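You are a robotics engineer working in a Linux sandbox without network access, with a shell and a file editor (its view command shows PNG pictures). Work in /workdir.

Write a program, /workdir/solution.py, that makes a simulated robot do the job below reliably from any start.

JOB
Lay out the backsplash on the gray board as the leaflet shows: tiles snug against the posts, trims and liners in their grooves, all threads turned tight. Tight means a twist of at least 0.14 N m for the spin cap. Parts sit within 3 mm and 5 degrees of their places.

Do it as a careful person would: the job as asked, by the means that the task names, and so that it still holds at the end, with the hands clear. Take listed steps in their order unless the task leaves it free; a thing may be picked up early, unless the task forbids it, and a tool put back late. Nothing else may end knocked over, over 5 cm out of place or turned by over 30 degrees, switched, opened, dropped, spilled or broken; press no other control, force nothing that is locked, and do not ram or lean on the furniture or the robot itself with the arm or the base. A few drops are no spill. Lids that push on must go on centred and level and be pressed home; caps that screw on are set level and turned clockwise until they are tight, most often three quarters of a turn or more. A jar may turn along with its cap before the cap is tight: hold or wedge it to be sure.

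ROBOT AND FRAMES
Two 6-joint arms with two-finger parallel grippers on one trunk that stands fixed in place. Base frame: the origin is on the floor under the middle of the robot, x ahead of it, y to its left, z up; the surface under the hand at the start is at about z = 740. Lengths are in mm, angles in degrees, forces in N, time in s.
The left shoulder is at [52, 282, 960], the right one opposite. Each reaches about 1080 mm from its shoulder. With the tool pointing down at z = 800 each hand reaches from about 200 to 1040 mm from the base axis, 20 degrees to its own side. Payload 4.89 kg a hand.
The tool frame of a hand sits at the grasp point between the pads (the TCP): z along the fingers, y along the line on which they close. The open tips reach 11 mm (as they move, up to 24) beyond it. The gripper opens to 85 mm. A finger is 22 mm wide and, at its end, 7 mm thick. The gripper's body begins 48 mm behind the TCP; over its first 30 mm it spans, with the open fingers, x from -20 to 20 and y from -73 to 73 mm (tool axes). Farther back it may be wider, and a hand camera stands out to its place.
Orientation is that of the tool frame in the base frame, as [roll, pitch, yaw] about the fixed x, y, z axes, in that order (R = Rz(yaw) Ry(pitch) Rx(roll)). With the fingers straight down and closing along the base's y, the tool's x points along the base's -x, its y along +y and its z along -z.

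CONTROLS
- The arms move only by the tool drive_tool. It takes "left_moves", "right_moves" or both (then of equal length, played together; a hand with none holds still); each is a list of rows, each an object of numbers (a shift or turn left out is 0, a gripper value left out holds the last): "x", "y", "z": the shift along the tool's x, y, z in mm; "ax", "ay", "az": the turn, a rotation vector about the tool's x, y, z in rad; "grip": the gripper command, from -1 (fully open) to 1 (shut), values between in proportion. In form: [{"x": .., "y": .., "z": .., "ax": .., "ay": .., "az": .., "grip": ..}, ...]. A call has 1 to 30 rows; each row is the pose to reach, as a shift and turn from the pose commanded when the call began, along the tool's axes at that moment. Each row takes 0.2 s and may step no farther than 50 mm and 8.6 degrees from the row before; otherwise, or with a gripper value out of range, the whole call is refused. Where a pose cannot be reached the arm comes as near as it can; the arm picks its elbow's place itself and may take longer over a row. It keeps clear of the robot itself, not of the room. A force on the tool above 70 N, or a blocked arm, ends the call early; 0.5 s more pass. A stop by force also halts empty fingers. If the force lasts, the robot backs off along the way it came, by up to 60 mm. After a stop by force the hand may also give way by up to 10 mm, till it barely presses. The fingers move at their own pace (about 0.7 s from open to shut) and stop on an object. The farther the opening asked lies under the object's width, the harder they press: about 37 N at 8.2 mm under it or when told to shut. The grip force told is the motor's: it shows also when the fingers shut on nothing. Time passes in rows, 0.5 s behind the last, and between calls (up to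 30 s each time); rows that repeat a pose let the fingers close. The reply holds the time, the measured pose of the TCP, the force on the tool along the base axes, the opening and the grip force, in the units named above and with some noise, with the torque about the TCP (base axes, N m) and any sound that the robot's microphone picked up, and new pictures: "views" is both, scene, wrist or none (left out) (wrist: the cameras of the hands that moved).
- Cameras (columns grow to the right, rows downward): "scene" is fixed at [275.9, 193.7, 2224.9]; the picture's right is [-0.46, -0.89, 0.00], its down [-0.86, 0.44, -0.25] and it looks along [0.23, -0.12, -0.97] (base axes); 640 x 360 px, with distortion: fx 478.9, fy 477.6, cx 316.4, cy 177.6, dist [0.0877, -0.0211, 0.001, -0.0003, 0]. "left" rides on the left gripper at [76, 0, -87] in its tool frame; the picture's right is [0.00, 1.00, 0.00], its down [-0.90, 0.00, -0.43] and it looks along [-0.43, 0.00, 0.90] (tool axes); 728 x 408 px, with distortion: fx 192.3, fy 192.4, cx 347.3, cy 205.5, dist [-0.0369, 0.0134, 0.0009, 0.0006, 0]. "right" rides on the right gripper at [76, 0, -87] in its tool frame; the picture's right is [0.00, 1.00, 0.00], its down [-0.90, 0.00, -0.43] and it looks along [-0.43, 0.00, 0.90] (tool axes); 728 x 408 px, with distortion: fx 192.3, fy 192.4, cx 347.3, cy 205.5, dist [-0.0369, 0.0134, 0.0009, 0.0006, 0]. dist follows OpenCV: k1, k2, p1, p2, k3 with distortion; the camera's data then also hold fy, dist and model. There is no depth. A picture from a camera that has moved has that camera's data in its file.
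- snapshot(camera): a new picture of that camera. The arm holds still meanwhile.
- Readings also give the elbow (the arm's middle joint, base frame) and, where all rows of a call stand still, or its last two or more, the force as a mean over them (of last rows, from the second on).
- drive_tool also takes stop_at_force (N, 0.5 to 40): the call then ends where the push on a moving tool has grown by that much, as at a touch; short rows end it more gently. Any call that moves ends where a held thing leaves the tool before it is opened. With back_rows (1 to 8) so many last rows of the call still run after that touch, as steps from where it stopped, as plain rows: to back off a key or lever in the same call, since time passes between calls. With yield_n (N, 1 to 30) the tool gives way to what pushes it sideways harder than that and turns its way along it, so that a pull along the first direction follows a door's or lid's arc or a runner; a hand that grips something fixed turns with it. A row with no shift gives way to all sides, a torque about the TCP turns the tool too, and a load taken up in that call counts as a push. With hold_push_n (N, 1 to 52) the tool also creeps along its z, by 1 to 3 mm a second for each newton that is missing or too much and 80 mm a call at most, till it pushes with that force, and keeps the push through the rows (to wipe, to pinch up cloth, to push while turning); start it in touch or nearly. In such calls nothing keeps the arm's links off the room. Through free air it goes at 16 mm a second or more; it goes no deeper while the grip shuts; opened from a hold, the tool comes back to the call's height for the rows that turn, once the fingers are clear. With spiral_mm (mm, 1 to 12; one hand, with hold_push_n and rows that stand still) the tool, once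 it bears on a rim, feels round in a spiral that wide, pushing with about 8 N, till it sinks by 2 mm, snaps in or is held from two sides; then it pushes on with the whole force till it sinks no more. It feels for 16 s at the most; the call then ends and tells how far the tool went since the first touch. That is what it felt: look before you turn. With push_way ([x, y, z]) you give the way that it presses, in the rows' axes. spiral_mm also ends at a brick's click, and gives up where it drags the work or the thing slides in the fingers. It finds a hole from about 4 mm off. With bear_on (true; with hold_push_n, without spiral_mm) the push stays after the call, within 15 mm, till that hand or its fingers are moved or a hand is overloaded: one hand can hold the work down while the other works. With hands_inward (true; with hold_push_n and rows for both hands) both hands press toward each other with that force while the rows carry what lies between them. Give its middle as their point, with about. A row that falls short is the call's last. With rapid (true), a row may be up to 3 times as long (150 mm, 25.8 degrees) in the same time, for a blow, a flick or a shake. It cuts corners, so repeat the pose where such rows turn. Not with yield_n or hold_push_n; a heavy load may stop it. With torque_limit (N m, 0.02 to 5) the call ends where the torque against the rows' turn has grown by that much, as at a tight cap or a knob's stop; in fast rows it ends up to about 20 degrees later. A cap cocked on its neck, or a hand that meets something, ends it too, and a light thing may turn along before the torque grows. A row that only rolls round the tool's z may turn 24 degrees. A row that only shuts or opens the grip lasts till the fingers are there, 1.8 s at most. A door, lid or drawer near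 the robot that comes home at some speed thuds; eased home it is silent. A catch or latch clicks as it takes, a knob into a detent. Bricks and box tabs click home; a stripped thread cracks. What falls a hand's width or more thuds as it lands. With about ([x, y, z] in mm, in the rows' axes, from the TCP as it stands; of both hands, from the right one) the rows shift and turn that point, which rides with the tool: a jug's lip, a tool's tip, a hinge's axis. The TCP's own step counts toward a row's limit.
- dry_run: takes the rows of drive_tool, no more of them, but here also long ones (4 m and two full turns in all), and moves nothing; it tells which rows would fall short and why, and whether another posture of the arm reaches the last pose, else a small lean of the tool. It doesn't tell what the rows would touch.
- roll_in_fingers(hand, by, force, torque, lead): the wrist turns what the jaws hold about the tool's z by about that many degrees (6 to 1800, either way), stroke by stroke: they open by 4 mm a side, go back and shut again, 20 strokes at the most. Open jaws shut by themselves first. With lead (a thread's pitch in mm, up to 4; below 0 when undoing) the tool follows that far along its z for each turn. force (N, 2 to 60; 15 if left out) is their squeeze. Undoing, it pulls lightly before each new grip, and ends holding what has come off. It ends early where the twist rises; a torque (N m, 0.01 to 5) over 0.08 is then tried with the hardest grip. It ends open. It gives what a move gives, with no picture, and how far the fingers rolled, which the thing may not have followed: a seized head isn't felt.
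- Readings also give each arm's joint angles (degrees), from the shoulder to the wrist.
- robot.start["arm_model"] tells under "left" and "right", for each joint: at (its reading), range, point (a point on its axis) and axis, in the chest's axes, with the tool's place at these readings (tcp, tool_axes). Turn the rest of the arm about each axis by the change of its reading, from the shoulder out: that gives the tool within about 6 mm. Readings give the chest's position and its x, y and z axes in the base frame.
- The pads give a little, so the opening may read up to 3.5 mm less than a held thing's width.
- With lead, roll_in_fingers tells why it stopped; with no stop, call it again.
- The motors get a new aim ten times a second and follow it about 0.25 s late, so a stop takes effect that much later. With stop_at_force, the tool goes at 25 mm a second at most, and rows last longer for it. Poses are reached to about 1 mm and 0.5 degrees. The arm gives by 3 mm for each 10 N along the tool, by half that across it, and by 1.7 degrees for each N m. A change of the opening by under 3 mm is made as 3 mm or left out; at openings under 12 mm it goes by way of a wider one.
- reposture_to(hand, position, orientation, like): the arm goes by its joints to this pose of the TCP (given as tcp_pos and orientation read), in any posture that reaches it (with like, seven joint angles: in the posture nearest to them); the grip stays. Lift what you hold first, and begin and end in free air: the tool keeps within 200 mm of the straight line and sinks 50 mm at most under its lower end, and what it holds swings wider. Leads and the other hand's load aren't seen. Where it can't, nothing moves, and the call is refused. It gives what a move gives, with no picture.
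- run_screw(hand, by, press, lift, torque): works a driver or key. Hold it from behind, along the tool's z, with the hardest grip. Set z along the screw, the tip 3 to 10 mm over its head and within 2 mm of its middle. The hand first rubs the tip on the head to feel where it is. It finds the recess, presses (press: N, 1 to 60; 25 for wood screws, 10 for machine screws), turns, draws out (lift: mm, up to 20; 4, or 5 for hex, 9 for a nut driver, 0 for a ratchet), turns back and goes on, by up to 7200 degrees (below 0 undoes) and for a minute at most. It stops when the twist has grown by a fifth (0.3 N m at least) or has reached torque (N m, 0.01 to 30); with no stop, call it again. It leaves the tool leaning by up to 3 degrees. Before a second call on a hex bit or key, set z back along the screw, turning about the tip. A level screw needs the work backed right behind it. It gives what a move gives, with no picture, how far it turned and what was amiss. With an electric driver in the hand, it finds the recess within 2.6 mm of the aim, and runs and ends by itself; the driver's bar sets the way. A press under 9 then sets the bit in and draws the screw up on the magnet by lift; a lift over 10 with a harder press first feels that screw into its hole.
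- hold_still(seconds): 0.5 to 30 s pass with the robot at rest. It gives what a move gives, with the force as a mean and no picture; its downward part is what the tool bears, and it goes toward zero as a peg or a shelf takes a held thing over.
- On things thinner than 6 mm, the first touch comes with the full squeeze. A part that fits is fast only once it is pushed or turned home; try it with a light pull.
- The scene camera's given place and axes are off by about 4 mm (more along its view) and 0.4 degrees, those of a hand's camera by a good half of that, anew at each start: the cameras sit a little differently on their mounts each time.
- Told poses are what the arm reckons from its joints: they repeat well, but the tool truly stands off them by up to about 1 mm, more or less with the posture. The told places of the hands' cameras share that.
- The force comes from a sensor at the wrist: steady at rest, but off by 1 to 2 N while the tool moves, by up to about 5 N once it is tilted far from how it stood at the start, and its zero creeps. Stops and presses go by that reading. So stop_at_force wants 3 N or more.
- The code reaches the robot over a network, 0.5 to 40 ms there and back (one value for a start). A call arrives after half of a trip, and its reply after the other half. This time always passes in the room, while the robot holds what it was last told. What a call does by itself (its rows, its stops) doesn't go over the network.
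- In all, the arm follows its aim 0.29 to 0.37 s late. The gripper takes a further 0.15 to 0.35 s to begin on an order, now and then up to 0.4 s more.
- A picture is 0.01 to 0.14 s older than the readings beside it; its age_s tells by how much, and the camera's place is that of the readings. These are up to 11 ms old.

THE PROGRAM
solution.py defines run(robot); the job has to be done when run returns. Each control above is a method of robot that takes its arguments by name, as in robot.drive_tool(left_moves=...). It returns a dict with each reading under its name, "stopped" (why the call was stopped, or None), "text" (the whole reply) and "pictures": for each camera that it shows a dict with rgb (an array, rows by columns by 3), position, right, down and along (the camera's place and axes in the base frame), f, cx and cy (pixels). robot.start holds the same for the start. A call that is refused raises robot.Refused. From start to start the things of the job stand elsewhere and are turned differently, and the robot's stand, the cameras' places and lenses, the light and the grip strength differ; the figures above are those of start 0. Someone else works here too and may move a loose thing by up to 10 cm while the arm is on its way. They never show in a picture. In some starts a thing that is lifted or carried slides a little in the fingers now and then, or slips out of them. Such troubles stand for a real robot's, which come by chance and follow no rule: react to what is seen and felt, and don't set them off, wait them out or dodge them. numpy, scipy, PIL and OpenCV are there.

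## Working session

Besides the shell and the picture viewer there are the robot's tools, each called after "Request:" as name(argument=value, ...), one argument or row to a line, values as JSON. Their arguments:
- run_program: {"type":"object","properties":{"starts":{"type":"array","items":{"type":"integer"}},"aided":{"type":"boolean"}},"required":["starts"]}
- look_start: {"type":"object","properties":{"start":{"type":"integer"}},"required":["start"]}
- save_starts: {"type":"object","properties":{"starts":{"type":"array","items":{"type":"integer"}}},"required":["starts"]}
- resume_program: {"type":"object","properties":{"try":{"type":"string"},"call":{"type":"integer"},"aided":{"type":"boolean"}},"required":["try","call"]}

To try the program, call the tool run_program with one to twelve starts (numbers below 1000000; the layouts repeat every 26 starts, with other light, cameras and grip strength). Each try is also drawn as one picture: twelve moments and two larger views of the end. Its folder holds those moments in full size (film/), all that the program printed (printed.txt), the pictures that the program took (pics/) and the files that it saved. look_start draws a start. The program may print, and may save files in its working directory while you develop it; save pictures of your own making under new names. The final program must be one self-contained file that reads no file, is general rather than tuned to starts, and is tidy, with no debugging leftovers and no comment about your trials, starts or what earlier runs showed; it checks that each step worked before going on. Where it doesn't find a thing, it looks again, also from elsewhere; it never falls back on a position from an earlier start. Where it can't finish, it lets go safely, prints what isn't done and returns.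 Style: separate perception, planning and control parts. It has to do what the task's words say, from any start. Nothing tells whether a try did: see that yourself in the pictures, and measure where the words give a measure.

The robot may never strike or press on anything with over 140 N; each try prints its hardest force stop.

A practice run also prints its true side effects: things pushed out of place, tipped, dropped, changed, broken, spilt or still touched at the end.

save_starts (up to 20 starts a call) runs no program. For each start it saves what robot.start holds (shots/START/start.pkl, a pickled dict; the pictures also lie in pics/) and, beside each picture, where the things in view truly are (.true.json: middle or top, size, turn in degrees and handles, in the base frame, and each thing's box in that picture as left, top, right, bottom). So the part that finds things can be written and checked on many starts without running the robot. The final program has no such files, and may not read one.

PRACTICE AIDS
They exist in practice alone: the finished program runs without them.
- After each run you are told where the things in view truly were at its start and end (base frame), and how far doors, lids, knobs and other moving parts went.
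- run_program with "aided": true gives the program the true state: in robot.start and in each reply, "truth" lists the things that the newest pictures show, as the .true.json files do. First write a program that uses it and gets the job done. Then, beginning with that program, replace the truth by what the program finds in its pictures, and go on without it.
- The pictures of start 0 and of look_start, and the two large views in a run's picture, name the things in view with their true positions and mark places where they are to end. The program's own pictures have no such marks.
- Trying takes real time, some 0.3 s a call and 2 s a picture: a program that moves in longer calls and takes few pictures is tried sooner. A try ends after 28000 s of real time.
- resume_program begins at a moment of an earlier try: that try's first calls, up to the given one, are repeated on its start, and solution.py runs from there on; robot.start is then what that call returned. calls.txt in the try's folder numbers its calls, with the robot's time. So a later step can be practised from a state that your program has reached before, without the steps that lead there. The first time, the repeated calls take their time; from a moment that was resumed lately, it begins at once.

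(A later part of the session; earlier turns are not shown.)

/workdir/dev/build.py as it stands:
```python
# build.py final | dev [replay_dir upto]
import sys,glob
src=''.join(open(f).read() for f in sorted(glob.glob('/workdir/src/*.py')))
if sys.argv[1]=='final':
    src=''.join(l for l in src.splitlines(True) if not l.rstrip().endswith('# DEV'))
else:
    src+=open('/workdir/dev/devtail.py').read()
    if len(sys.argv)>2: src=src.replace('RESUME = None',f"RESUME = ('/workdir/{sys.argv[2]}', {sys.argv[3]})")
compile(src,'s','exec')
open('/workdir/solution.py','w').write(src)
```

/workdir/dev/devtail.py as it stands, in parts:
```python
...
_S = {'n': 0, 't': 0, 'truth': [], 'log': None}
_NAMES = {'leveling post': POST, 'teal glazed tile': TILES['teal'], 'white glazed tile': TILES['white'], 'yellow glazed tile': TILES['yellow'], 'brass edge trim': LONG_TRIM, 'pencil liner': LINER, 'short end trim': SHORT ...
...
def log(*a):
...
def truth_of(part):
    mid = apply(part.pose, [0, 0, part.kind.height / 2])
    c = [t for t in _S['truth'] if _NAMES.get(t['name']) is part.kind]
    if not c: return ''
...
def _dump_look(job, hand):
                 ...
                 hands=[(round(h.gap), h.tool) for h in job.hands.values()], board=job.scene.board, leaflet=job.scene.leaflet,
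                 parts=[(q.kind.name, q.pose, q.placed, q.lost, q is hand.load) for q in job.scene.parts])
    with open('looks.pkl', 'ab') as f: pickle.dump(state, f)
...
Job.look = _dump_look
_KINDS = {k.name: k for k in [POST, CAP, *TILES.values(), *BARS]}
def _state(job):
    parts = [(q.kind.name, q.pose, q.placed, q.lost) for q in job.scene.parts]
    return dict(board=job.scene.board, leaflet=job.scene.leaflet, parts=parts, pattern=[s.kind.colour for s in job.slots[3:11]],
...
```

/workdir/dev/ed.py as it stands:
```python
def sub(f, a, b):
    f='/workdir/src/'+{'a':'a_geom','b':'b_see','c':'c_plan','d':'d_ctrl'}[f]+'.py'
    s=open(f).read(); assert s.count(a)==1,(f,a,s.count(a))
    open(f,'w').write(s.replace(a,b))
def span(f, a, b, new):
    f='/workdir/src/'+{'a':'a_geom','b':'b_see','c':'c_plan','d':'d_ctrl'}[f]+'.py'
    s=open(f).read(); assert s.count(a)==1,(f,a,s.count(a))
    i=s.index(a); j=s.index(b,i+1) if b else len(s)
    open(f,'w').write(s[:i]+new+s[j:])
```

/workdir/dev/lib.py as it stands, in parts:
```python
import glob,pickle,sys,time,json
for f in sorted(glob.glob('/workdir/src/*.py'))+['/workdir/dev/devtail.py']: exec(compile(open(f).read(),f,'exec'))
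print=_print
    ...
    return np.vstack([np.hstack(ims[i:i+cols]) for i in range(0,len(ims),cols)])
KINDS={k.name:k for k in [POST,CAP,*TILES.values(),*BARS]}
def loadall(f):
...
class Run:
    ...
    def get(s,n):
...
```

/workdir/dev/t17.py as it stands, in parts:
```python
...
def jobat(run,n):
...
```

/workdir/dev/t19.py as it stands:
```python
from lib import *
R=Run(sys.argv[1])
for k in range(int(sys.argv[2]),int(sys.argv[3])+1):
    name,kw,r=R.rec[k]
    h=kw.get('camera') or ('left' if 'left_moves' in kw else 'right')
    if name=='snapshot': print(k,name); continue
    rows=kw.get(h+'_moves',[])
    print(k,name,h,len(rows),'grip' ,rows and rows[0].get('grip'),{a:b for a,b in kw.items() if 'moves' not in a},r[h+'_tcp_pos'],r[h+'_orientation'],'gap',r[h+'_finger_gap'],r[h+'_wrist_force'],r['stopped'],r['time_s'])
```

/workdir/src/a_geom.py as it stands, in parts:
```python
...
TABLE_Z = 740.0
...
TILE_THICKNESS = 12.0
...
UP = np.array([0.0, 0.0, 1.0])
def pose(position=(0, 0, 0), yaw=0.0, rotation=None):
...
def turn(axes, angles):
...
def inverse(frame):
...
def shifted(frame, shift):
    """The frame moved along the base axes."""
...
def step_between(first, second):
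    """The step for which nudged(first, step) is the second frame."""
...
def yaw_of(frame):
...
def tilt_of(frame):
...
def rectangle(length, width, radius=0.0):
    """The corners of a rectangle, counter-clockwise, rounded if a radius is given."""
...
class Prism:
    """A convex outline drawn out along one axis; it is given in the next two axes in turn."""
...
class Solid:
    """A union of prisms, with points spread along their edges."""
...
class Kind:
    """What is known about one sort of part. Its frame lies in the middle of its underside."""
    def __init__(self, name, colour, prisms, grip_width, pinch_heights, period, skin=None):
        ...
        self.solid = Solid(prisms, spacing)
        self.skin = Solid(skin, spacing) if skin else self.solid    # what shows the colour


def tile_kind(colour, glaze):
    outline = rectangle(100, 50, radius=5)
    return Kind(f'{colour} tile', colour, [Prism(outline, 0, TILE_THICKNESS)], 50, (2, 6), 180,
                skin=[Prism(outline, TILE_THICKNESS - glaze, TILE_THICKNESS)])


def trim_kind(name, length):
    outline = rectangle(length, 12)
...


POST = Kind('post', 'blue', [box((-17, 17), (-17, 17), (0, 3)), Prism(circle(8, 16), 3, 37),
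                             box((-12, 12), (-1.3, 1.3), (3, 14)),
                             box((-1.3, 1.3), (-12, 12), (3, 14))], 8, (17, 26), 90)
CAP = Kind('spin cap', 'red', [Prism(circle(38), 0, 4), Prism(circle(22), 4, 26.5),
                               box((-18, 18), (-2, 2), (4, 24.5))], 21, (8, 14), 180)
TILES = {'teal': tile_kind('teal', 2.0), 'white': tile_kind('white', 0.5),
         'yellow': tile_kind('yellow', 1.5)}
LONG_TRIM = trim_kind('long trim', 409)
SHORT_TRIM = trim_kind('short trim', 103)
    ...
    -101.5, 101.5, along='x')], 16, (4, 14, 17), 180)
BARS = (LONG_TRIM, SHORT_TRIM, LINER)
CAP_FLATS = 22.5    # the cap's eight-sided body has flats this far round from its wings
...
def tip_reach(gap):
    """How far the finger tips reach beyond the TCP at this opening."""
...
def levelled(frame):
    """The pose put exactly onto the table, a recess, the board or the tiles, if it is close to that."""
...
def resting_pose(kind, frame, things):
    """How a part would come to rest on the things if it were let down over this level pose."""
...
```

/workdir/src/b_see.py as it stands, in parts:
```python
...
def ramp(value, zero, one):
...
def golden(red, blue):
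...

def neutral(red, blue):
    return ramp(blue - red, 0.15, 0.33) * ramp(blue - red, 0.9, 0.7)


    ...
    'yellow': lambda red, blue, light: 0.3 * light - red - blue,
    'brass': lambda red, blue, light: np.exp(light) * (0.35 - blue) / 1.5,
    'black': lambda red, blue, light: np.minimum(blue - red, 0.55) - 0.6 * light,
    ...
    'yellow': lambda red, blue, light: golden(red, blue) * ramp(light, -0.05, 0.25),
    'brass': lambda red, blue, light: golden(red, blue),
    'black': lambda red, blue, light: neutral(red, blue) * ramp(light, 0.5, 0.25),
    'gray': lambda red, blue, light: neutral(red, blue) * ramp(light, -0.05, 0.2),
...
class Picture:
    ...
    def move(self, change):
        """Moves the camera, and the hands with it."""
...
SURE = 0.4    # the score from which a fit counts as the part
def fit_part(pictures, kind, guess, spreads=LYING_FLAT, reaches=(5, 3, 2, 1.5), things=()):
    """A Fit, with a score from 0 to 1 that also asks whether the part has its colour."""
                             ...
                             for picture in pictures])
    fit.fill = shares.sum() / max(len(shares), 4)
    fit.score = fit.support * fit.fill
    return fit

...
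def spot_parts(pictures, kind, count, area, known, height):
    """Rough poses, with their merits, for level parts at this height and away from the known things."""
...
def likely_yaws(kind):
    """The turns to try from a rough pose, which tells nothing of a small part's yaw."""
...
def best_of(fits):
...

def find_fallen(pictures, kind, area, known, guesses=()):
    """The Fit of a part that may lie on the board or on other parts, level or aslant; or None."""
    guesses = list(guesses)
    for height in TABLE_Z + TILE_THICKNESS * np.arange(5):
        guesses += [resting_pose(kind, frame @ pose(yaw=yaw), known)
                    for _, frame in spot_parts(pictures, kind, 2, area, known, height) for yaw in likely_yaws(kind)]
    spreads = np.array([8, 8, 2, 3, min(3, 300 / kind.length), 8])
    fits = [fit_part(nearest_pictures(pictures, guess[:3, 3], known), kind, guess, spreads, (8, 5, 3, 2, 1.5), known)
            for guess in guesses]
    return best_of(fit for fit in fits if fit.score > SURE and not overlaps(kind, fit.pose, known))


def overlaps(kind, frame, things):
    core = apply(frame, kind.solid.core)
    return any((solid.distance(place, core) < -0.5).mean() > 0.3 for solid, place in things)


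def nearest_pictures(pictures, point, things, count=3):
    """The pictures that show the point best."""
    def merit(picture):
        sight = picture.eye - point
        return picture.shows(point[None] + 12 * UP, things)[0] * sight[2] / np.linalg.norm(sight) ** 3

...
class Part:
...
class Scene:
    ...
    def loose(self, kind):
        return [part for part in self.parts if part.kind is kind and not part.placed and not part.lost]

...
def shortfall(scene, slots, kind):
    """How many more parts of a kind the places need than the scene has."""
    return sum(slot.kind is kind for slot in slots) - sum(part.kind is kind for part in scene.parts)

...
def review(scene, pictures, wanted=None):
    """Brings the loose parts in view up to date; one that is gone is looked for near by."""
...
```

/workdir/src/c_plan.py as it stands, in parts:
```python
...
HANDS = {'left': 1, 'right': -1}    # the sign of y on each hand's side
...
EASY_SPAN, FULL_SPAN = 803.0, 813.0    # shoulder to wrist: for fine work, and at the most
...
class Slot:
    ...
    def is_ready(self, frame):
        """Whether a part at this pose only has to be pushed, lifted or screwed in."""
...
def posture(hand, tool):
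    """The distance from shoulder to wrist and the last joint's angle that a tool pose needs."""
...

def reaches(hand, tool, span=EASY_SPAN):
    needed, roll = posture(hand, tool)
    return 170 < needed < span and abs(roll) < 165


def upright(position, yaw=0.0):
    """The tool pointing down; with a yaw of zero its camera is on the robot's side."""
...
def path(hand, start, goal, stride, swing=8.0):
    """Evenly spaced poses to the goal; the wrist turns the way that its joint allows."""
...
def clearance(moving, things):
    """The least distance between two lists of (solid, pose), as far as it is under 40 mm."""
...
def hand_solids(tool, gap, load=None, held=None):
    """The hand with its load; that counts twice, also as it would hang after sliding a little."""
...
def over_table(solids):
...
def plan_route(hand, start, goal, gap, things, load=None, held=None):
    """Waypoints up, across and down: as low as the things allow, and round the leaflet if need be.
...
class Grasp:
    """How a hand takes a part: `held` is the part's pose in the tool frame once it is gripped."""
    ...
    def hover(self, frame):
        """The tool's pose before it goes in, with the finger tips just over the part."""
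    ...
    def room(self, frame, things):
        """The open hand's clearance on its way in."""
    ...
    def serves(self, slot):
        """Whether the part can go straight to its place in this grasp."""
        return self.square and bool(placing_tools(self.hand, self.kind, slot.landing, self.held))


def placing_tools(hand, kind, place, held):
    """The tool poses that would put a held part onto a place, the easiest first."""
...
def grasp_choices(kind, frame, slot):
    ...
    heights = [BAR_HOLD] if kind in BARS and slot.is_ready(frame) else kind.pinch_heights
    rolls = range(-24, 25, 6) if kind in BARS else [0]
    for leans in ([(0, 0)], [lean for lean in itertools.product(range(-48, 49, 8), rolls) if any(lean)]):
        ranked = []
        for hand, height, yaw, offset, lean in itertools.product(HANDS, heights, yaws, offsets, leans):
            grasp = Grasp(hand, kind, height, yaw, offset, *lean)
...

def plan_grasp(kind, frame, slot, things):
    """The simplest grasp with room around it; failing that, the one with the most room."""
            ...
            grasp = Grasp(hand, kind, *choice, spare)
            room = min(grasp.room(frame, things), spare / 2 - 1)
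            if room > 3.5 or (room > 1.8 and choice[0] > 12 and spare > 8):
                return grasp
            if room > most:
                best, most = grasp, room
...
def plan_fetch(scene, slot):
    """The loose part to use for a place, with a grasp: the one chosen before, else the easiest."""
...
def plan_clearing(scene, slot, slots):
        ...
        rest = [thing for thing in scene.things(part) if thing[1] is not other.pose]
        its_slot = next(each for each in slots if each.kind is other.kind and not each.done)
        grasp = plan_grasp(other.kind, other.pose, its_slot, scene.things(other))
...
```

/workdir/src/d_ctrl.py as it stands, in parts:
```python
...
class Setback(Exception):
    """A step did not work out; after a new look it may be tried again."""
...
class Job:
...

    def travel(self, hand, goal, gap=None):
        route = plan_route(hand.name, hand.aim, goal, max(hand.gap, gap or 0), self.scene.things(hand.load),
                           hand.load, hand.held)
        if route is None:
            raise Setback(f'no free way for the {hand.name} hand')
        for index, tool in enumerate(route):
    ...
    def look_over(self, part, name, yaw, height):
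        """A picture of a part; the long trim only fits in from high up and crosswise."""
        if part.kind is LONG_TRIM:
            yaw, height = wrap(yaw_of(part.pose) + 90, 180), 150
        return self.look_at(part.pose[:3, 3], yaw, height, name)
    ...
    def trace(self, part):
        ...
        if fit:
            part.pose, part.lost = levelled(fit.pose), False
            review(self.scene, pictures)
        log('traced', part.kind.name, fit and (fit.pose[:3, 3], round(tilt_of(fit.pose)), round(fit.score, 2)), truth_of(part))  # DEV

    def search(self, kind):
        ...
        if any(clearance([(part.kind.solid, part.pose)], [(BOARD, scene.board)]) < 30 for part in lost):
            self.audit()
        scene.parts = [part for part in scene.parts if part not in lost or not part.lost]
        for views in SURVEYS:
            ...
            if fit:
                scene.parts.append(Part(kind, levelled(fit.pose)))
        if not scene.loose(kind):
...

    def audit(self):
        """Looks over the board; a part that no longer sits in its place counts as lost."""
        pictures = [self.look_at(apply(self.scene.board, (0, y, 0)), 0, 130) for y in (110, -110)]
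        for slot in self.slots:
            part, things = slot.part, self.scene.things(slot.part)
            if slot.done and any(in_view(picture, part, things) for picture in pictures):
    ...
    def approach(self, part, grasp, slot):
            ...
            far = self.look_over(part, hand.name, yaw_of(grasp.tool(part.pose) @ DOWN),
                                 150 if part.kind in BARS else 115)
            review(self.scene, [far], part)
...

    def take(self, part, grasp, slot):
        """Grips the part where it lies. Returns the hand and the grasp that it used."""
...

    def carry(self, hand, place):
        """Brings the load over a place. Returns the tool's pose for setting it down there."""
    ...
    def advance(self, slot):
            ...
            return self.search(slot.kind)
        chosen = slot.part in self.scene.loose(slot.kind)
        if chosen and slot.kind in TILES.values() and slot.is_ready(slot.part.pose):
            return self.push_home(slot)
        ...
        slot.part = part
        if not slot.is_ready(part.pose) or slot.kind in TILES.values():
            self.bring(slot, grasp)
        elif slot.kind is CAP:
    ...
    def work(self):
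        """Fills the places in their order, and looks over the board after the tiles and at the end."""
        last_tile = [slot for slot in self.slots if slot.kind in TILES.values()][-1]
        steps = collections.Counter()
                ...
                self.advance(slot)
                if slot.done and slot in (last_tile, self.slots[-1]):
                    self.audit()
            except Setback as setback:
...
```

View /workdir/tmp/a.png

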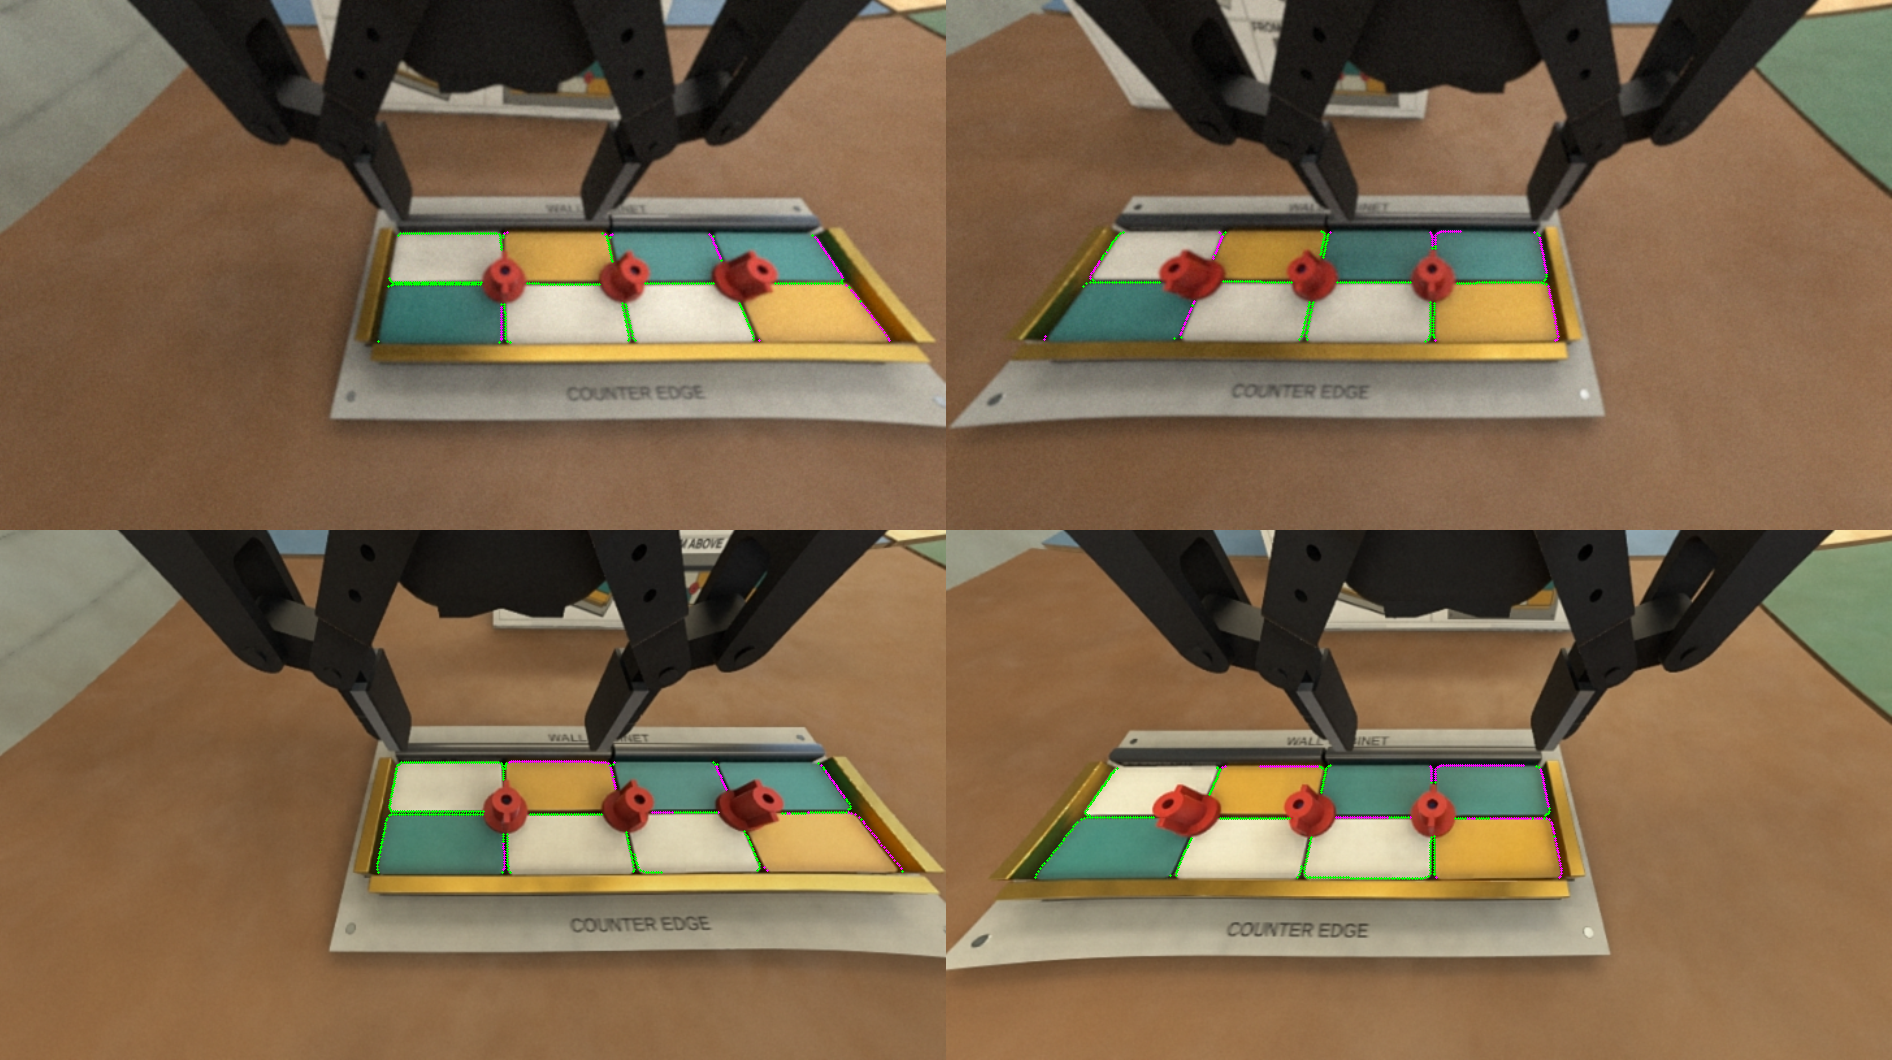

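```bash
cd /workdir; cp -r src old/src_v2; cd dev; cat > e6.py <<'E'
from ed import *
# ---- geometry
sub('a', """        self.skin = Solid(skin, spacing) if skin else self.solid    # what shows the colour
""", """        self.skin = Solid(skin, spacing) if skin else self.solid    # what shows the colour
        self.standing, self.stances = self, [self]    # the part as it belongs, and as it may come to rest

    @property
    def toppled(self):
        return self is not self.standing
""")
span('a', "def trim_kind(name, length):", "POST = Kind(", '''def bar_kind(name, colour, length, section):
    """A bar that stands. Toppled, with its top toward y, it is a kind of its own."""
    def stance(outline, pinch_heights):
        width, height = np.ptp(outline, axis=0)
        top = [Prism(rectangle(length, width), height - 0.5, height)] if colour == 'brass' else None
        return Kind(name, colour, [Prism(outline, -length / 2, length / 2, along='x')], width, pinch_heights, 180, top)

    standing = stance(section, (4, 14, 17))
    toppled = stance([(z - standing.height / 2, standing.width / 2 - y) for y, z in section], (2, 5))
    toppled.standing, toppled.stances = standing, standing.stances
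    standing.stances.append(toppled)
    return standing


def as_standing(kind, frame):
    """The pose of a toppled bar, given in the frame that it has when it stands."""
    return frame @ pose((0, -kind.width / 2, kind.height / 2), rotation=turn('x', -90))


''')
span('a', "LONG_TRIM = trim_kind(", "BARS = (", '''LONG_TRIM = bar_kind('long trim', 'brass', 409, rectangle(12, 24) + [0, 12])
SHORT_TRIM = bar_kind('short trim', 'brass', 103, rectangle(12, 24) + [0, 12])
LINER = bar_kind('liner', 'black', 203,
                 [(-8, 0), (8, 0), (8, 19), (6.5, 22.5), (3, 24), (-3, 24), (-6.5, 22.5), (-8, 19)])
''')
# ---- perception
sub('b', "np.exp(light) * (0.35 - blue) / 1.5,", "np.exp(light) * (1 - 0.58 * np.exp(blue)) / 1.3,")
sub('b', """    'brass': lambda red, blue, light: golden(red, blue),
""", """    'brass': lambda red, blue, light: np.maximum(golden(red, blue), glaring(red, light)),
""")
sub('b', """def neutral(red, blue):""", """def glaring(red, light):
    return ramp(red, -0.1, -0.2) * ramp(light, 0.5, 0.65)


def neutral(red, blue):""")
sub('b', """    fit.fill = shares.sum() / max(len(shares), 4)
""", """    fit.kind, fit.fill = kind, shares.sum() / max(len(shares), 4)
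""")
span('b', "def find_fallen(", "def overlaps(", '''def find_fallen(pictures, kind, area, known, guesses=()):
    """The Fit of a part that may lie on the board or on other parts: level, aslant or toppled; or None.

    Away from the guessed poses it has to be surer. A toppled bar is fitted with its top to either
    side; if the pictures cannot tell, it is taken to have fallen away from the middle of the area.
    """
    trials = [(kind, guess, SURE) for guess in guesses]
    for stance, height in itertools.product(kind.stances, TABLE_Z + TILE_THICKNESS * np.arange(5)):
        trials += [(stance, resting_pose(stance, frame @ pose(yaw=yaw), known), 1.5 * SURE)
                   for _, frame in spot_parts(pictures, stance, 2, area, known, height)
                   for yaw in ((0, 180) if stance.toppled else likely_yaws(kind))]
    spreads, fits = np.array([8, 8, 2, 3, min(3, 300 / kind.length), 8]), []
    for stance, guess, needed in trials:
        fit = fit_part(nearest_pictures(pictures, guess[:3, 3], known), stance, guess, spreads,
                       (8, 5, 3, 2, 1.5), known)
        if fit.score > needed and not overlaps(stance, fit.pose, known):
            fit.score -= 0.02 * (stance.toppled and (fit.pose[:2, 3] - area[0]) @ fit.pose[:2, 1] < 0)
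            fits.append(fit)
    return best_of(fits)


''')
sub('b', "if part.kind is kind and not part.placed and not part.lost]", "if part.kind.standing is kind and not (part.placed or part.lost)]")
sub('b', "sum(part.kind is kind for part in scene.parts)", "sum(part.kind.standing is kind for part in scene.parts)")
# ---- planning
sub('c', """        return self.square and bool(placing_tools(self.hand, self.kind, slot.landing, self.held))
""", """        return self.square and self.kind is slot.kind and bool(
            placing_tools(self.hand, self.kind, slot.landing, self.held))
""")
sub('c', """    rolls = range(-24, 25, 6) if kind in BARS else [0]
""", """    rolls = range(-24, 25, 6) if kind in BARS else [0]
    if kind.toppled:
        offsets, rolls = [20, -20], range(-18, 19, 6)
""")
sub('c', """            room = min(grasp.room(frame, things), spare / 2 - 1)
""", """            room = min(grasp.room(frame, things), spare / 2 - 1)
            if kind.toppled and room > 0 and plan_handover(grasp, things) is None:
                break
""")
sub('c', """def plan_grasp(kind, frame, slot, things):""", '''def plan_handover(grasp, things):
    """Where to hold a toppled bar out, aslant, and how the other hand grips it there by its sides; or None."""
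    kind, taker = grasp.kind, next(hand for hand in HANDS if hand != grasp.hand)
    for x, yaw, height in itertools.product((450, 550, 650), (0, 25, -25), (90, 140)):
        frame = pose((x, 0, TABLE_Z + height), 90 - 90 * HANDS[taker] + yaw) @ pose(rotation=turn('x', 45))
        tool, standing = frame @ inverse(grasp.held), as_standing(kind, frame)
        giver = hand_solids(tool, kind.grip_width + 16)
        if not reaches(grasp.hand, tool) or over_table(giver) < 35 or clearance(giver, things) < 15:
            continue
        for offset, its_yaw in itertools.product((25, -25), (0, 180)):
            onward = Grasp(taker, kind.standing, 7, its_yaw, offset)
            if reaches(taker, onward.tool(standing)) and onward.room(standing, things + giver) > 4:
                return frame, onward
    return None


def plan_grasp(kind, frame, slot, things):''')
sub('c', "if each.kind is other.kind and not each.done)", "if each.kind is other.kind.standing and not each.done)")
# ---- control
span('d', "    def travel(self, hand, goal, gap=None):", "        if route is None:", '''    def travel(self, hand, goal, gap=None):
        other = next(each for each in self.hands.values() if each is not hand)
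        things = self.scene.things(hand.load) + hand_solids(other.tool, other.gap)
        route = plan_route(hand.name, hand.aim, goal, max(hand.gap, gap or 0), things, hand.load, hand.held)
''')
sub('d', "        if part.kind is LONG_TRIM:\n", "        if part.kind.standing is LONG_TRIM:\n")
sub('d', "            part.pose, part.lost = levelled(fit.pose), False\n", "            part.kind, part.pose, part.lost = fit.kind, levelled(fit.pose), False\n")
sub('d', "log('traced', part.kind.name, fit and (", "log('traced', part.kind.name, 'TOPPLED' * part.kind.toppled, fit and (round(yaw_of(fit.pose)), ")
sub('d', "scene.parts.append(Part(kind, levelled(fit.pose)))", "scene.parts.append(Part(fit.kind, levelled(fit.pose)))")
sub('d', """            self.audit()
        scene.parts""", """            self.audit(self.slots)
        scene.parts""")
sub('d', '''    def audit(self):
        """Looks over the board; a part that no longer sits in its place counts as lost."""''', '''    def audit(self, slots):
        """Looks over the board; a part that no longer sits in its place has to be put there again."""''')
sub('d', """        for slot in self.slots:
            part, things = slot.part""", """        for slot in slots:
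            part, things = slot.part""")
sub('d', "150 if part.kind in BARS else 115)", "150 if part.kind.standing in BARS else 115)")
span('d', "    def take(self, part, grasp, slot):", "    def carry(self", '''    def close_on(self, part, grasp, frame):
        """Goes in from over a part that is at this pose, and grips it."""
        hand, kind, tool = self.hands[grasp.hand], grasp.kind, grasp.tool(frame)
        log('take', kind.name, hand.name, frame[:3, 3], round(yaw_of(frame)), 'gap', grasp.gap, 'height', grasp.height, 'lean', round(180 - tilt_of(tool)), truth_of(part))  # DEV
        hand.settle(grasp.hover(frame), 0.6)
        if hand.feel(tool, stride=5, force=5) and step_between(hand.tool, tool)[2] > 2:
            hand.move(grasp.hover(frame))
            raise Setback(f'the fingers met something beside the {kind.name}')
        hand.grip(0)
        log('gripped', hand.gap, step_between(hand.tool, tool), hand.reading('wrist_force'))  # DEV
        if not -4.5 < hand.gap - kind.grip_width < 2.5:
            hand.grip(grasp.gap)
            hand.move(grasp.hover(frame))
            raise Setback(f'the fingers missed the {kind.name}')
        hand.load, hand.held = part, shifted(grasp.held, step_between(hand.tool, tool)[:3] * [1, 0, 1])
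        part.kind, part.pose = kind, hand.tool @ hand.held

    def hand_over(self, grasp):
        """Passes a toppled bar to the other hand, which can hold it upright. Returns that hand's grasp."""
        giver = self.hands[grasp.hand]
        part = giver.load
        frame, onward = plan_handover(grasp, self.scene.things(part))
        taker = self.hands[onward.hand]
        self.rise(giver)
        self.travel(giver, frame @ inverse(giver.held))
        standing = as_standing(part.kind, part.pose)
        taker.grip(onward.gap)
        self.travel(taker, onward.hover(standing) @ pose((0, 0, -40)))
        try:
            self.close_on(part, onward, standing)
            giver.release(grasp.kind.grip_width + 16)
        finally:
            empty = taker if giver.load else giver
            empty.move(empty.aim @ pose((0, 0, -70)))
            self.park(empty)
        return onward

    def take(self, part, grasp, slot):
        """Picks the part up; if that fails, it has to be looked for anew. Returns the hand and its grasp."""
        try:
            grasp = self.approach(part, grasp, slot)
            self.close_on(part, grasp, part.pose)
        except Setback:
            part.lost = True
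            raise
        if grasp.kind.toppled:
            grasp = self.hand_over(grasp)
        return self.hands[grasp.hand], grasp

''')
sub('d', "        if not slot.is_ready(part.pose) or slot.kind in TILES.values():\n", "        if part.kind.toppled or slot.kind in TILES.values() or not slot.is_ready(part.pose):\n")
sub('d', "        chosen = slot.part in self.scene.loose(slot.kind)\n", "        chosen = slot.part in self.scene.loose(slot.kind) and not slot.part.kind.toppled\n")
span('d', "        last_tile = [slot", "        steps = ", """        split = [slot.kind for slot in self.slots].index(CAP)
        stages = {stage[-1]: stage for stage in (self.slots[:split], self.slots[split:])}
""")
sub('d', """                if slot.done and slot in (last_tile, self.slots[-1]):
                    self.audit()""", """                if slot.done and slot in stages:
                    self.audit(stages[slot])""")
E
python3 e6.py; cd ..; python3 - <<'E'
import re
f='dev/devtail.py'; s=open(f).read()
s=s.replace("c = [t for t in _S['truth'] if _NAMES.get(t['name']) is part.kind]","c = [t for t in _S['truth'] if _NAMES.get(t['name']) is part.kind.standing]")
s=s.replace("parts=[(q.kind.name, q.pose","parts=[(q.kind.name + '*' * q.kind.toppled, q.pose").replace("parts = [(q.kind.name, q.pose","parts = [(q.kind.name + '*' * q.kind.toppled, q.pose")
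s=s.replace("_KINDS = {k.name: k for k in [POST, CAP, *TILES.values(), *BARS]}","_KINDS = {k.name + '*' * k.toppled: k for q in [POST, CAP, *TILES.values(), *BARS] for k in q.stances}")
open(f,'w').write(s)
f='dev/lib.py'; s=open(f).read()
s=s.replace("KINDS={k.name:k for k in [POST,CAP,*TILES.values(),*BARS]}","KINDS=_KINDS")
open(f,'w').write(s)
E
cd dev; cat > t27.py <<'E'
from t17 import *
import lib,os; os.chdir('/workdir')
r=Run('020_start45'); ns=[n for n in sorted(r.looks) if 754<n<=760]
ps=[r.get(n)[0] for n in ns]; p,sc=r.get(ns[-1]); part=[q for q in sc.parts if q.lost][0]
t=time.time(); fit=find_fallen(ps,part.kind,(part.pose[:2,3],170+part.kind.length/2),sc.things(),[part.pose]); print(time.time()-t)
print(fit.kind.toppled,fit.pose[:3,3],yaw_of(fit.pose),tilt_of(fit.pose),fit.score,fit.pose[:3,1],[t for t in p.truth if 'brass' in t['name']])
job=jobat('020_start45',754); part=[q for q in job.scene.parts if q.lost][0]; part.kind,part.pose,part.lost=fit.kind,levelled(fit.pose),False
slot=next(s for s in job.slots if not s.done)
t=time.time(); part,g=plan_fetch(job.scene,slot); print(time.time()-t,g.hand,g.gap,g.height,g.square,g.held[:3,3])
f,o=plan_handover(g,job.scene.things(part)); print(f[:3,3],yaw_of(f),o.hand,o.held[:3,3],posture(g.hand,f@inverse(g.held)),posture(o.hand,o.tool(as_standing(part.kind,f))),o.serves(slot))
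r=Run('020_start43'); ns=[721,723,725]
ps=[r.get(n)[0] for n in ns]; p,sc=r.get(ns[-1]); part=[q for q in sc.parts if q.lost][0]
fit=find_fallen(ps,part.kind,(part.pose[:2,3],170+part.kind.length/2),sc.things(),[part.pose]); print(fit.kind.toppled,fit.pose[:3,3],yaw_of(fit.pose),tilt_of(fit.pose),fit.score)
E
python3 t27.py; cd ..; python3 dev/lint.py
```

```text
10.449503421783447
True [841.72  86.03 738.51] -96.92417515217764 0.9153332934901106 0.978933449052119 [ 0.99 -0.12  0.02] [{'name': 'brass edge trim', 'centre': [843.0, 87.0, 746.0], 'size': [409.0, 12.0, 24.0], 'yaw': 83.0, 'tilt': 90, 'foot_top_z': [740.0, 752.0]}]
0.10792922973632812 left 46.0 2.0 True [-20.     0.    26.43]
[450.   0. 830.] 180.0 right [25.   0.  31.8] (np.float64(355.1195912798235), np.float64(162.24987271476306)) (np.float64(320.38360108509823), np.float64(-158.7882177430531)) True
False [1072.33 -325.62  739.21] 14.661894108698297 0.4273068539214031 0.9444207637286313
unused __getattr__
unused glob
unused json
```

```bash
cd /workdir/dev; cat > e7.py <<'E'
from ed import *
sub('c', """def reaches(hand, tool, span=EASY_SPAN):
    needed, roll = posture(hand, tool)
    return 170 < needed < span and abs(roll) < 165
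""", """def reaches(hand, tool, span=EASY_SPAN, wrist_turn=165):
    needed, roll = posture(hand, tool)
    return 170 < needed < span and abs(roll) < wrist_turn
""")
sub('c', "        if not reaches(grasp.hand, tool) or over_table(giver) < 35 or clearance(giver, things) < 15:", "        if not reaches(grasp.hand, tool, wrist_turn=150) or over_table(giver) < 35 or clearance(giver, things) < 15:")
sub('c', "            if reaches(taker, onward.tool(standing)) and onward.room(standing, things + giver) > 4:", "            if reaches(taker, onward.tool(standing), wrist_turn=120) and onward.room(standing, things + giver) > 4:")
E
python3 e7.py; python3 t27.py | sed -n 3,4p; cd ..; python3 dev/build.py dev runs/020_start45 754
```

```text
0.10494279861450195 left 46.0 2.0 True [-20.     0.    26.43]
[450.   0. 830.] -155.00000000000003 right [-25.    0.   31.8] (np.float64(300.1879391220432), np.float64(128.2622006948313)) (np.float64(398.8722597488168), np.float64(-15.872916958146124)) True
```

Request:
resume_program(
  try="020_start45",
  call=754,
  aided=true,
)

```text
start 45: the program ran to its end; ended at 1555 s after 174 calls; force stops 0; side effects: none; picture: runs/021_start45/film.png
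truly, at the start (base frame, mm): leveling post middle [724.0, 483.0, 758.0], turned 78.0 degrees; leveling post middle [932.0, 521.0, 758.0], turned 171.0 degrees; leveling post middle [858.0, 450.0, 758.0], turned 80.0 degrees; teal glazed tile middle [674.0, 374.0, 746.0], turned -92.0 degrees; white glazed tile middle [752.0, -301.0, 746.0], turned -80.0 degrees; white glazed tile middle [493.0, 295.0, 746.0], turned -104.0 degrees; yellow glazed tile middle [675.0, -284.0, 746.0], turned -86.0 degrees; white glazed tile middle [854.0, 361.0, 746.0], turned -89.0 degrees; yellow glazed tile middle [571.0, -257.0, 746.0], turned -3.0 degrees; teal glazed tile middle [752.0, 361.0, 746.0], turned -90.0 degrees; teal glazed tile middle [845.0, -251.0, 746.0], turned -65.0 degrees; brass edge trim middle [827.0, 89.0, 752.0], turned 83.0 degrees; pencil liner middle [899.0, 179.0, 752.0], turned -83.0 degrees; short end trim middle [917.0, 362.0, 752.0], turned -95.0 degrees; pencil liner middle [895.0, -63.0, 752.0], turned -96.0 degrees; short end trim middle [1072.0, -241.0, 752.0], turned 26.0 degrees
truly, at the end (base frame, mm): leveling post middle [680.0, 142.0, 767.0], turned 90.0 degrees; leveling post middle [680.0, 40.0, 767.0], turned 90.0 degrees; teal glazed tile middle [653.0, 194.0, 758.0], turned 90.0 degrees; white glazed tile middle [653.0, -11.0, 758.0], turned 90.0 degrees; white glazed tile middle [653.0, 91.0, 758.0], turned 90.0 degrees; yellow glazed tile middle [707.0, 91.0, 758.0], turned 90.0 degrees; white glazed tile middle [707.0, 194.0, 758.0], turned 90.0 degrees; yellow glazed tile middle [653.0, -114.0, 758.0], turned 91.0 degrees; teal glazed tile middle [707.0, -114.0, 758.0], turned 90.0 degrees; teal glazed tile middle [707.0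, -11.0, 758.0], turned 90.0 degrees; brass edge trim middle [620.0, 39.0, 761.0], turned 90.0 degrees; pencil liner middle [742.0, 142.0, 761.0], turned -90.0 degrees; short end trim middle [680.0, 254.0, 761.0], turned 180.0 degrees; pencil liner middle [742.0, -63.0, 761.0], turned -90.0 degrees; short end trim middle [680.0, -174.0, 761.0], turned 0.0 degrees; spin cap middle [680.0, 142.0, 778.0], turned 0.0 degrees
[174] Done.
```

```bash
cd /workdir; grep -v -E "align" runs/021_start45/log.txt | head -32 | cut -c1-190; python3 dev/t19.py 021_start45 14 40 | cut -c1-220; python3 - <<'E'
import sys; sys.path.insert(0,'dev')
from lib import *
r=Run('021_start45')
for n in sorted(r.looks)[-3:]:
    print(n,[t for t in r.rec[n][2].get('truth',[]) if 'brass' in t['name']])
E
```

```text
[0 0] == long trim
[6 1289] traced long trim TOPPLED (-97, array([841.71,  86.05, 738.07]), 1, np.float64(0.98)) T[1.4 1.  2. ] y-0.0 t90
[10 1304] audit front tile 1 (teal) 0.96 [-0.5   0.3  -0.05  0.6  -0.04 -0.32] T[ 0.7 -0.1  0.3] y0.4 t0
[10 1304] audit front tile 2 (white) 0.96 [-0.39  0.7  -0.26 -0.18  0.06  0.47] T[-0.4  0.5  0.1] y0.3 t0
[10 1304] audit front tile 3 (white) 0.93 [ 0.21  0.34 -0.4  -0.18  0.31  0.36] T[-0.5  1.7  0.1] y0.1 t0
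[10 1304] audit front tile 4 (yellow) 0.8 [ 3.01  0.55  0.22  0.56 -0.56  0.8 ] T[ 0.3  0.8 -0.4] y1.4 t0
[14 1310]    closer 0.8 [-0.08  0.45  1.1  -0.17  0.92  0.49] T[ 0.3  0.8 -0.4] y1.4 t0
[14 1310] audit back tile 1 (white) 0.99 [-0.72 -0.42 -0.27  0.19  0.18  0.4 ] T[1.7 1.  0.2] y-0.2 t0
[14 1310] audit back tile 2 (yellow) 0.82 [ 0.8  -1.17 -0.66 -0.98  0.57 -0.08] T[ 1.1 -0.4  0.1] y0.2 t0
[14 1310] audit back tile 3 (teal) 0.87 [ 0.51 -0.68  0.01  0.01  0.09  0.23] T[ 0.9  1.  -0. ] y0.1 t0
[14 1310] audit back tile 4 (teal) 0.92 [ 0.23 -0.56  0.23 -0.05  0.34 -0.45] T[ 0.9  1.4 -0.1] y-0.0 t0
[14 1310] audit left spin cap 0.89 [ 0.2  -0.33  0.34 -0.18 -0.13 -0.95] 
[14 1310] audit middle spin cap 0.9 [ 0.47 -0.04  0.76 -0.06  0.09 -5.48] 
[14 1310] audit right spin cap 0.84 [ 0.79  0.33  0.5  -0.01 -0.2  -6.66] 
[14 1310] audit left short trim 0.63 [-0.45  0.62 -0.76  0.08  0.5  -0.06] T[0.9 1.7 0.6] y0.0 t0
[14 1310] audit right short trim 0.97 [ 0.13 -0.25  0.09  0.06  0.14  0.18] T[0.6 0.1 0.1] y0.1 t0
[14 1310] == long trim
[19 1320] confirm 1.0 [-0.01 -0.73 -0.17]
[19 1320] take long trim left [841.89  85.29 740.  ] -97 gap 46.0 height 5.0 lean 0 T[1.1 1.7 0. ] y0.0 t90
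[22 1326] gripped 23.9 [-0.49 -0.05  0.19 -0.   -0.2  -0.26] [ 0.3 -0.1  1. ]
[28 1340] take long trim right [444.42  12.81 825.89] -155 gap 34.0 height 7.0 lean 45 T[395.   81.9 -88.4] y58.0 t90
[32 1346] gripped 12.1 [ 0.02  0.59  0.25 -0.3   0.05  0.09] [ 0.8 -2.4  1.2]
[45 1369] lowered [-0.54  0.54  0.15  0.1  -0.1  -0.13] [-1.8 -1.5  4.8] [0.06 0.02 0.03]
[48 1373] == long trim
[54 1387] confirm 0.99 [-0.    0.07  0.04]
[54 1387] take long trim left [604.2   42.16 752.  ] -90 gap 34.0 height 16.0 lean 0 T[ 0.8 -0.2  0. ] y-0.0 t0
[57 1392] gripped 12.1 [-0.41  0.04  0.02  0.2  -0.2  -0.1 ] [ 0.4 -1.   0.2]
[59 1393] fit_held 0.92 63
[59 1393] held [ 0.    0.03 -0.06 -0.   -0.18  0.11] T[-0.1 -0.3  0.9] y0.0 t0
[66 1402] lowered [ 0.72  0.15  0.79  0.4   0.02 -0.09] [ 0.5 -0.8  0.9] [0.19 0.03 0.07]
[71 1409] inspect 0.81 [-0.65  1.2  -0.89  0.49 -0.02  0.05] T[1.2 0.6 0.9] y-0.0 t0
[71 1409] == left liner
14 snapshot
15 drive_tool left 13 grip -1.0 {} [842.1, 85.9, 887.4] [-180.0, -0.1, 173.2] gap 85.1 [-0.4, -0.2, -0.2] None 1315.3
16 snapshot
17 drive_tool left 1 grip -0.08235294117647052 {} [842.0, 85.8, 887.4] [-180.0, 0.0, 173.2] gap 46.4 [-0.3, -0.1, -0.2] None 1317.1
18 drive_tool left 13 grip None {} [844.9, 103.9, 798.6] [179.3, -0.3, 83.1] gap 46.4 [-0.3, -0.5, 1.2] None 1320.5
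19 snapshot
20 drive_tool left 2 grip None {} [844.9, 105.2, 797.6] [-180.0, -0.1, 82.7] gap 46.4 [-0.6, -0.1, 0.7] None 1321.8
21 drive_tool left 6 grip None {'stop_at_force': 5} [845.1, 105.4, 769.1] [-180.0, -0.2, 82.7] gap 46.4 [0.0, -0.1, 1.2] None 1323.8
22 drive_tool left 1 grip 1.0 {} [845.1, 105.4, 769.1] [-180.0, -0.2, 82.7] gap 23.9 [0.3, -0.1, 1.0] None 1326.0
23 drive_tool left 3 grip None {} [844.5, 104.4, 817.1] [-180.0, -0.2, 82.7] gap 23.9 [0.3, -0.1, -1.3] None 1327.4
24 drive_tool left 3 grip None {} [844.6, 105.2, 872.5] [-180.0, -0.2, 82.7] gap 23.9 [-0.4, -0.9, -1.6] None 1330.0
25 drive_tool left 15 grip None {} [459.7, 28.6, 872.9] [134.9, 0.2, 24.9] gap 23.9 [2.2, -0.9, -1.1] None 1333.7
26 drive_tool left 2 grip None {} [460.2, 28.7, 850.5] [134.9, 0.1, 25.0] gap 23.9 [1.6, -1.0, -0.3] None 1334.8
27 drive_tool right 1 grip 0.19999999999999996 {} [451.9, -598.7, 1000.0] [179.9, -0.2, -179.8] gap 34.0 [-0.1, 0.3, 0.6] None 1336.5
28 drive_tool right 14 grip None {} [453.0, -65.5, 902.3] [135.0, -0.2, -154.9] gap 34.0 [0.4, -0.1, 1.1] None 1340.2
29 drive_tool right 2 grip None {} [442.5, -39.0, 872.9] [134.9, -0.1, -154.9] gap 34.0 [0.6, -0.7, 2.2] None 1341.3
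30 drive_tool right 2 grip None {} [443.1, -39.6, 871.9] [134.9, -0.1, -154.9] gap 34.0 [0.3, -0.4, 1.9] None 1342.5
31 drive_tool right 7 grip None {'stop_at_force': 5} [433.6, -17.9, 848.1] [135.0, -0.1, -154.9] gap 34.0 [0.3, -0.3, 1.6] None 1344.6
32 drive_tool right 1 grip 1.0 {} [432.8, -17.8, 847.7] [135.4, 0.0, -155.0] gap 12.1 [0.8, -2.4, 1.2] None 1346.1
33 drive_tool left 1 grip 0.05882352941176472 {} [459.9, 28.3, 850.2] [134.9, 0.1, 24.8] gap 40.3 [1.2, -1.2, 0.5] None 1347.4
34 drive_tool left 3 grip None {} [439.0, 72.9, 900.0] [134.9, 0.1, 24.9] gap 40.3 [1.5, -1.2, 0.3] None 1348.7
35 drive_tool left 20 grip -1.0 {} [449.8, 553.5, 990.5] [-178.4, 4.2, 166.1] gap 85.1 [0.1, 0.1, 0.9] None 1353.6
36 drive_tool left 3 grip -1.0 {} [451.0, 601.2, 999.4] [179.9, 0.0, 179.8] gap 85.1 [-0.4, -0.8, 0.3] None 1355.0
37 drive_tool right 2 grip None {} [432.7, -17.5, 847.3] [135.5, 0.0, -154.9] gap 12.1 [-0.6, -0.3, 1.3] None 1356.1
38 drive_tool right 13 grip None {} [605.8, 14.2, 847.4] [-180.0, -0.1, -90.2] gap 12.1 [0.0, 0.3, 0.5] None 1359.6
39 drive_tool right 3 grip None {} [605.9, 14.2, 806.4] [-180.0, 0.0, -90.3] gap 12.1 [0.3, 0.2, 1.0] None 1360.9
40 drive_tool right 5 grip None {'stop_at_force': 8} [605.9, 14.2, 786.7] [179.9, 0.0, -90.3] gap 12.1 [-0.1, 0.1, 0.7] None 1362.8
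166 [{'name': 'brass edge trim', 'centre': [620.0, 39.0, 761.0], 'size': [409.0, 12.0, 24.0], 'yaw': 90.0, 'tilt': 0, 'foot_top_z': [749.0, 773.0]}]
168 [{'name': 'brass edge trim', 'centre': [620.0, 39.0, 761.0], 'size': [409.0, 12.0, 24.0], 'yaw': 90.0, 'tilt': 0, 'foot_top_z': [749.0, 773.0]}]
170 [{'name': 'brass edge trim', 'centre': [620.0, 39.0, 761.0], 'size': [409.0, 12.0, 24.0], 'yaw': 90.0, 'tilt': 0, 'foot_top_z': [749.0, 773.0]}]
```

```bash
cd /workdir; grep -n "== left short trim" runs/020_start29/log.txt | head -2; cat > dev/hook_topple.py <<'E'
# practice set-up: lay loose bars on their sides with a fingertip before the job goes on
_work = Job.work
def _toppling(job):
    k = 0
    for part in [p for p in job.scene.parts if not p.placed and p.kind in (LINER, SHORT_TRIM)]:
        name = 'left' if part.pose[1, 3] > 0 else 'right'
        hand = job.use(name)
        review(job.scene, [job.look_over(part, name, 0, 130)], part)
        k += 1
        for side in ((1, -1) if k % 2 else (-1, 1)):
            d = side * part.pose[:3, 1]
            start = part.pose[:3, 3] - 22 * d + (19 + tip_reach(0)) * UP
            tool = min((upright(start, yaw_of(part.pose) + y) for y in (0, 180)), key=lambda t: abs(posture(name, t)[1]))
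            if reaches(name, tool, 812) and reaches(name, shifted(tool, 30 * d), 812) and clearance(hand_solids(tool, 0), job.scene.things()) > 3:
                job.travel(hand, shifted(tool, 40 * UP), 0); hand.move(tool); hand.move(shifted(tool, 26 * d)); hand.move(shifted(hand.aim, 60 * UP))
                log('TOPPLE', part.kind.name, part.pose[:3, 3], 'top toward', d)
                part.lost = True
                part.pose = shifted(part.pose, 40 * d)
                job.trace(part)
                log('   top seen toward', part.pose[:3, 1])
                break
    _work(job)
Job.work = _toppling
E
cp dev/hook_topple.py dev/hook.py; python3 - <<'E'
import sys; sys.path.insert(0,'dev')
from lib import *
print([k for k,_ in loadall('runs/020_start29/states.pkl')])
E
```

```text
261:[645 1032] == left short trim
266:[669 1066] == left short trim
[43, 65, 87, 108, 129, 147, 169, 193, 200, 222, 232, 256, 267, 282, 292, 316, 327, 355, 362, 387, 395, 419, 427, 459, 474, 526, 587, 645, 669, 687, 708, 732, 745, 755, 772, 796, 816, 841, 862]
```

```bash
cd /workdir; python3 dev/build.py dev runs/020_start29 645
```

```text
(no output)
```

Request:
resume_program(
  try="020_start29",
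  call=645,
  aided=true,
)

```text
start 29: the program ran to its end; ended at 1534 s after 326 calls; force stops 0; side effects: none; picture: runs/022_start29/film.png
truly, at the start (base frame, mm): leveling post middle [586.0, 511.0, 758.0], turned 156.0 degrees; leveling post middle [775.0, 455.0, 758.0], turned -108.0 degrees; leveling post middle [694.0, 482.0, 758.0], turned 166.0 degrees; teal glazed tile middle [616.0, 359.0, 746.0], turned -67.0 degrees; white glazed tile middle [675.0, -314.0, 746.0], turned -75.0 degrees; white glazed tile middle [385.0, 305.0, 746.0], turned 123.0 degrees; yellow glazed tile middle [543.0, -241.0, 746.0], turned -164.0 degrees; white glazed tile middle [783.0, 344.0, 746.0], turned 97.0 degrees; yellow glazed tile middle [413.0, -338.0, 746.0], turned -39.0 degrees; teal glazed tile middle [702.0, 368.0, 746.0], turned -90.0 degrees; teal glazed tile middle [771.0, -272.0, 746.0], turned -96.0 degrees; brass edge trim middle [771.0, 32.0, 752.0], turned -94.0 degrees; pencil liner middle [849.0, 160.0, 752.0], turned -96.0 degrees; short end trim middle [897.0, 386.0, 752.0], turned -41.0 degrees; pencil liner middle [841.0, -63.0, 752.0], turned -86.0 degrees; short end trim middle [880.0, -315.0, 752.0], turned -71.0 degrees
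truly, at the end (base frame, mm): 
[326] Done.
```

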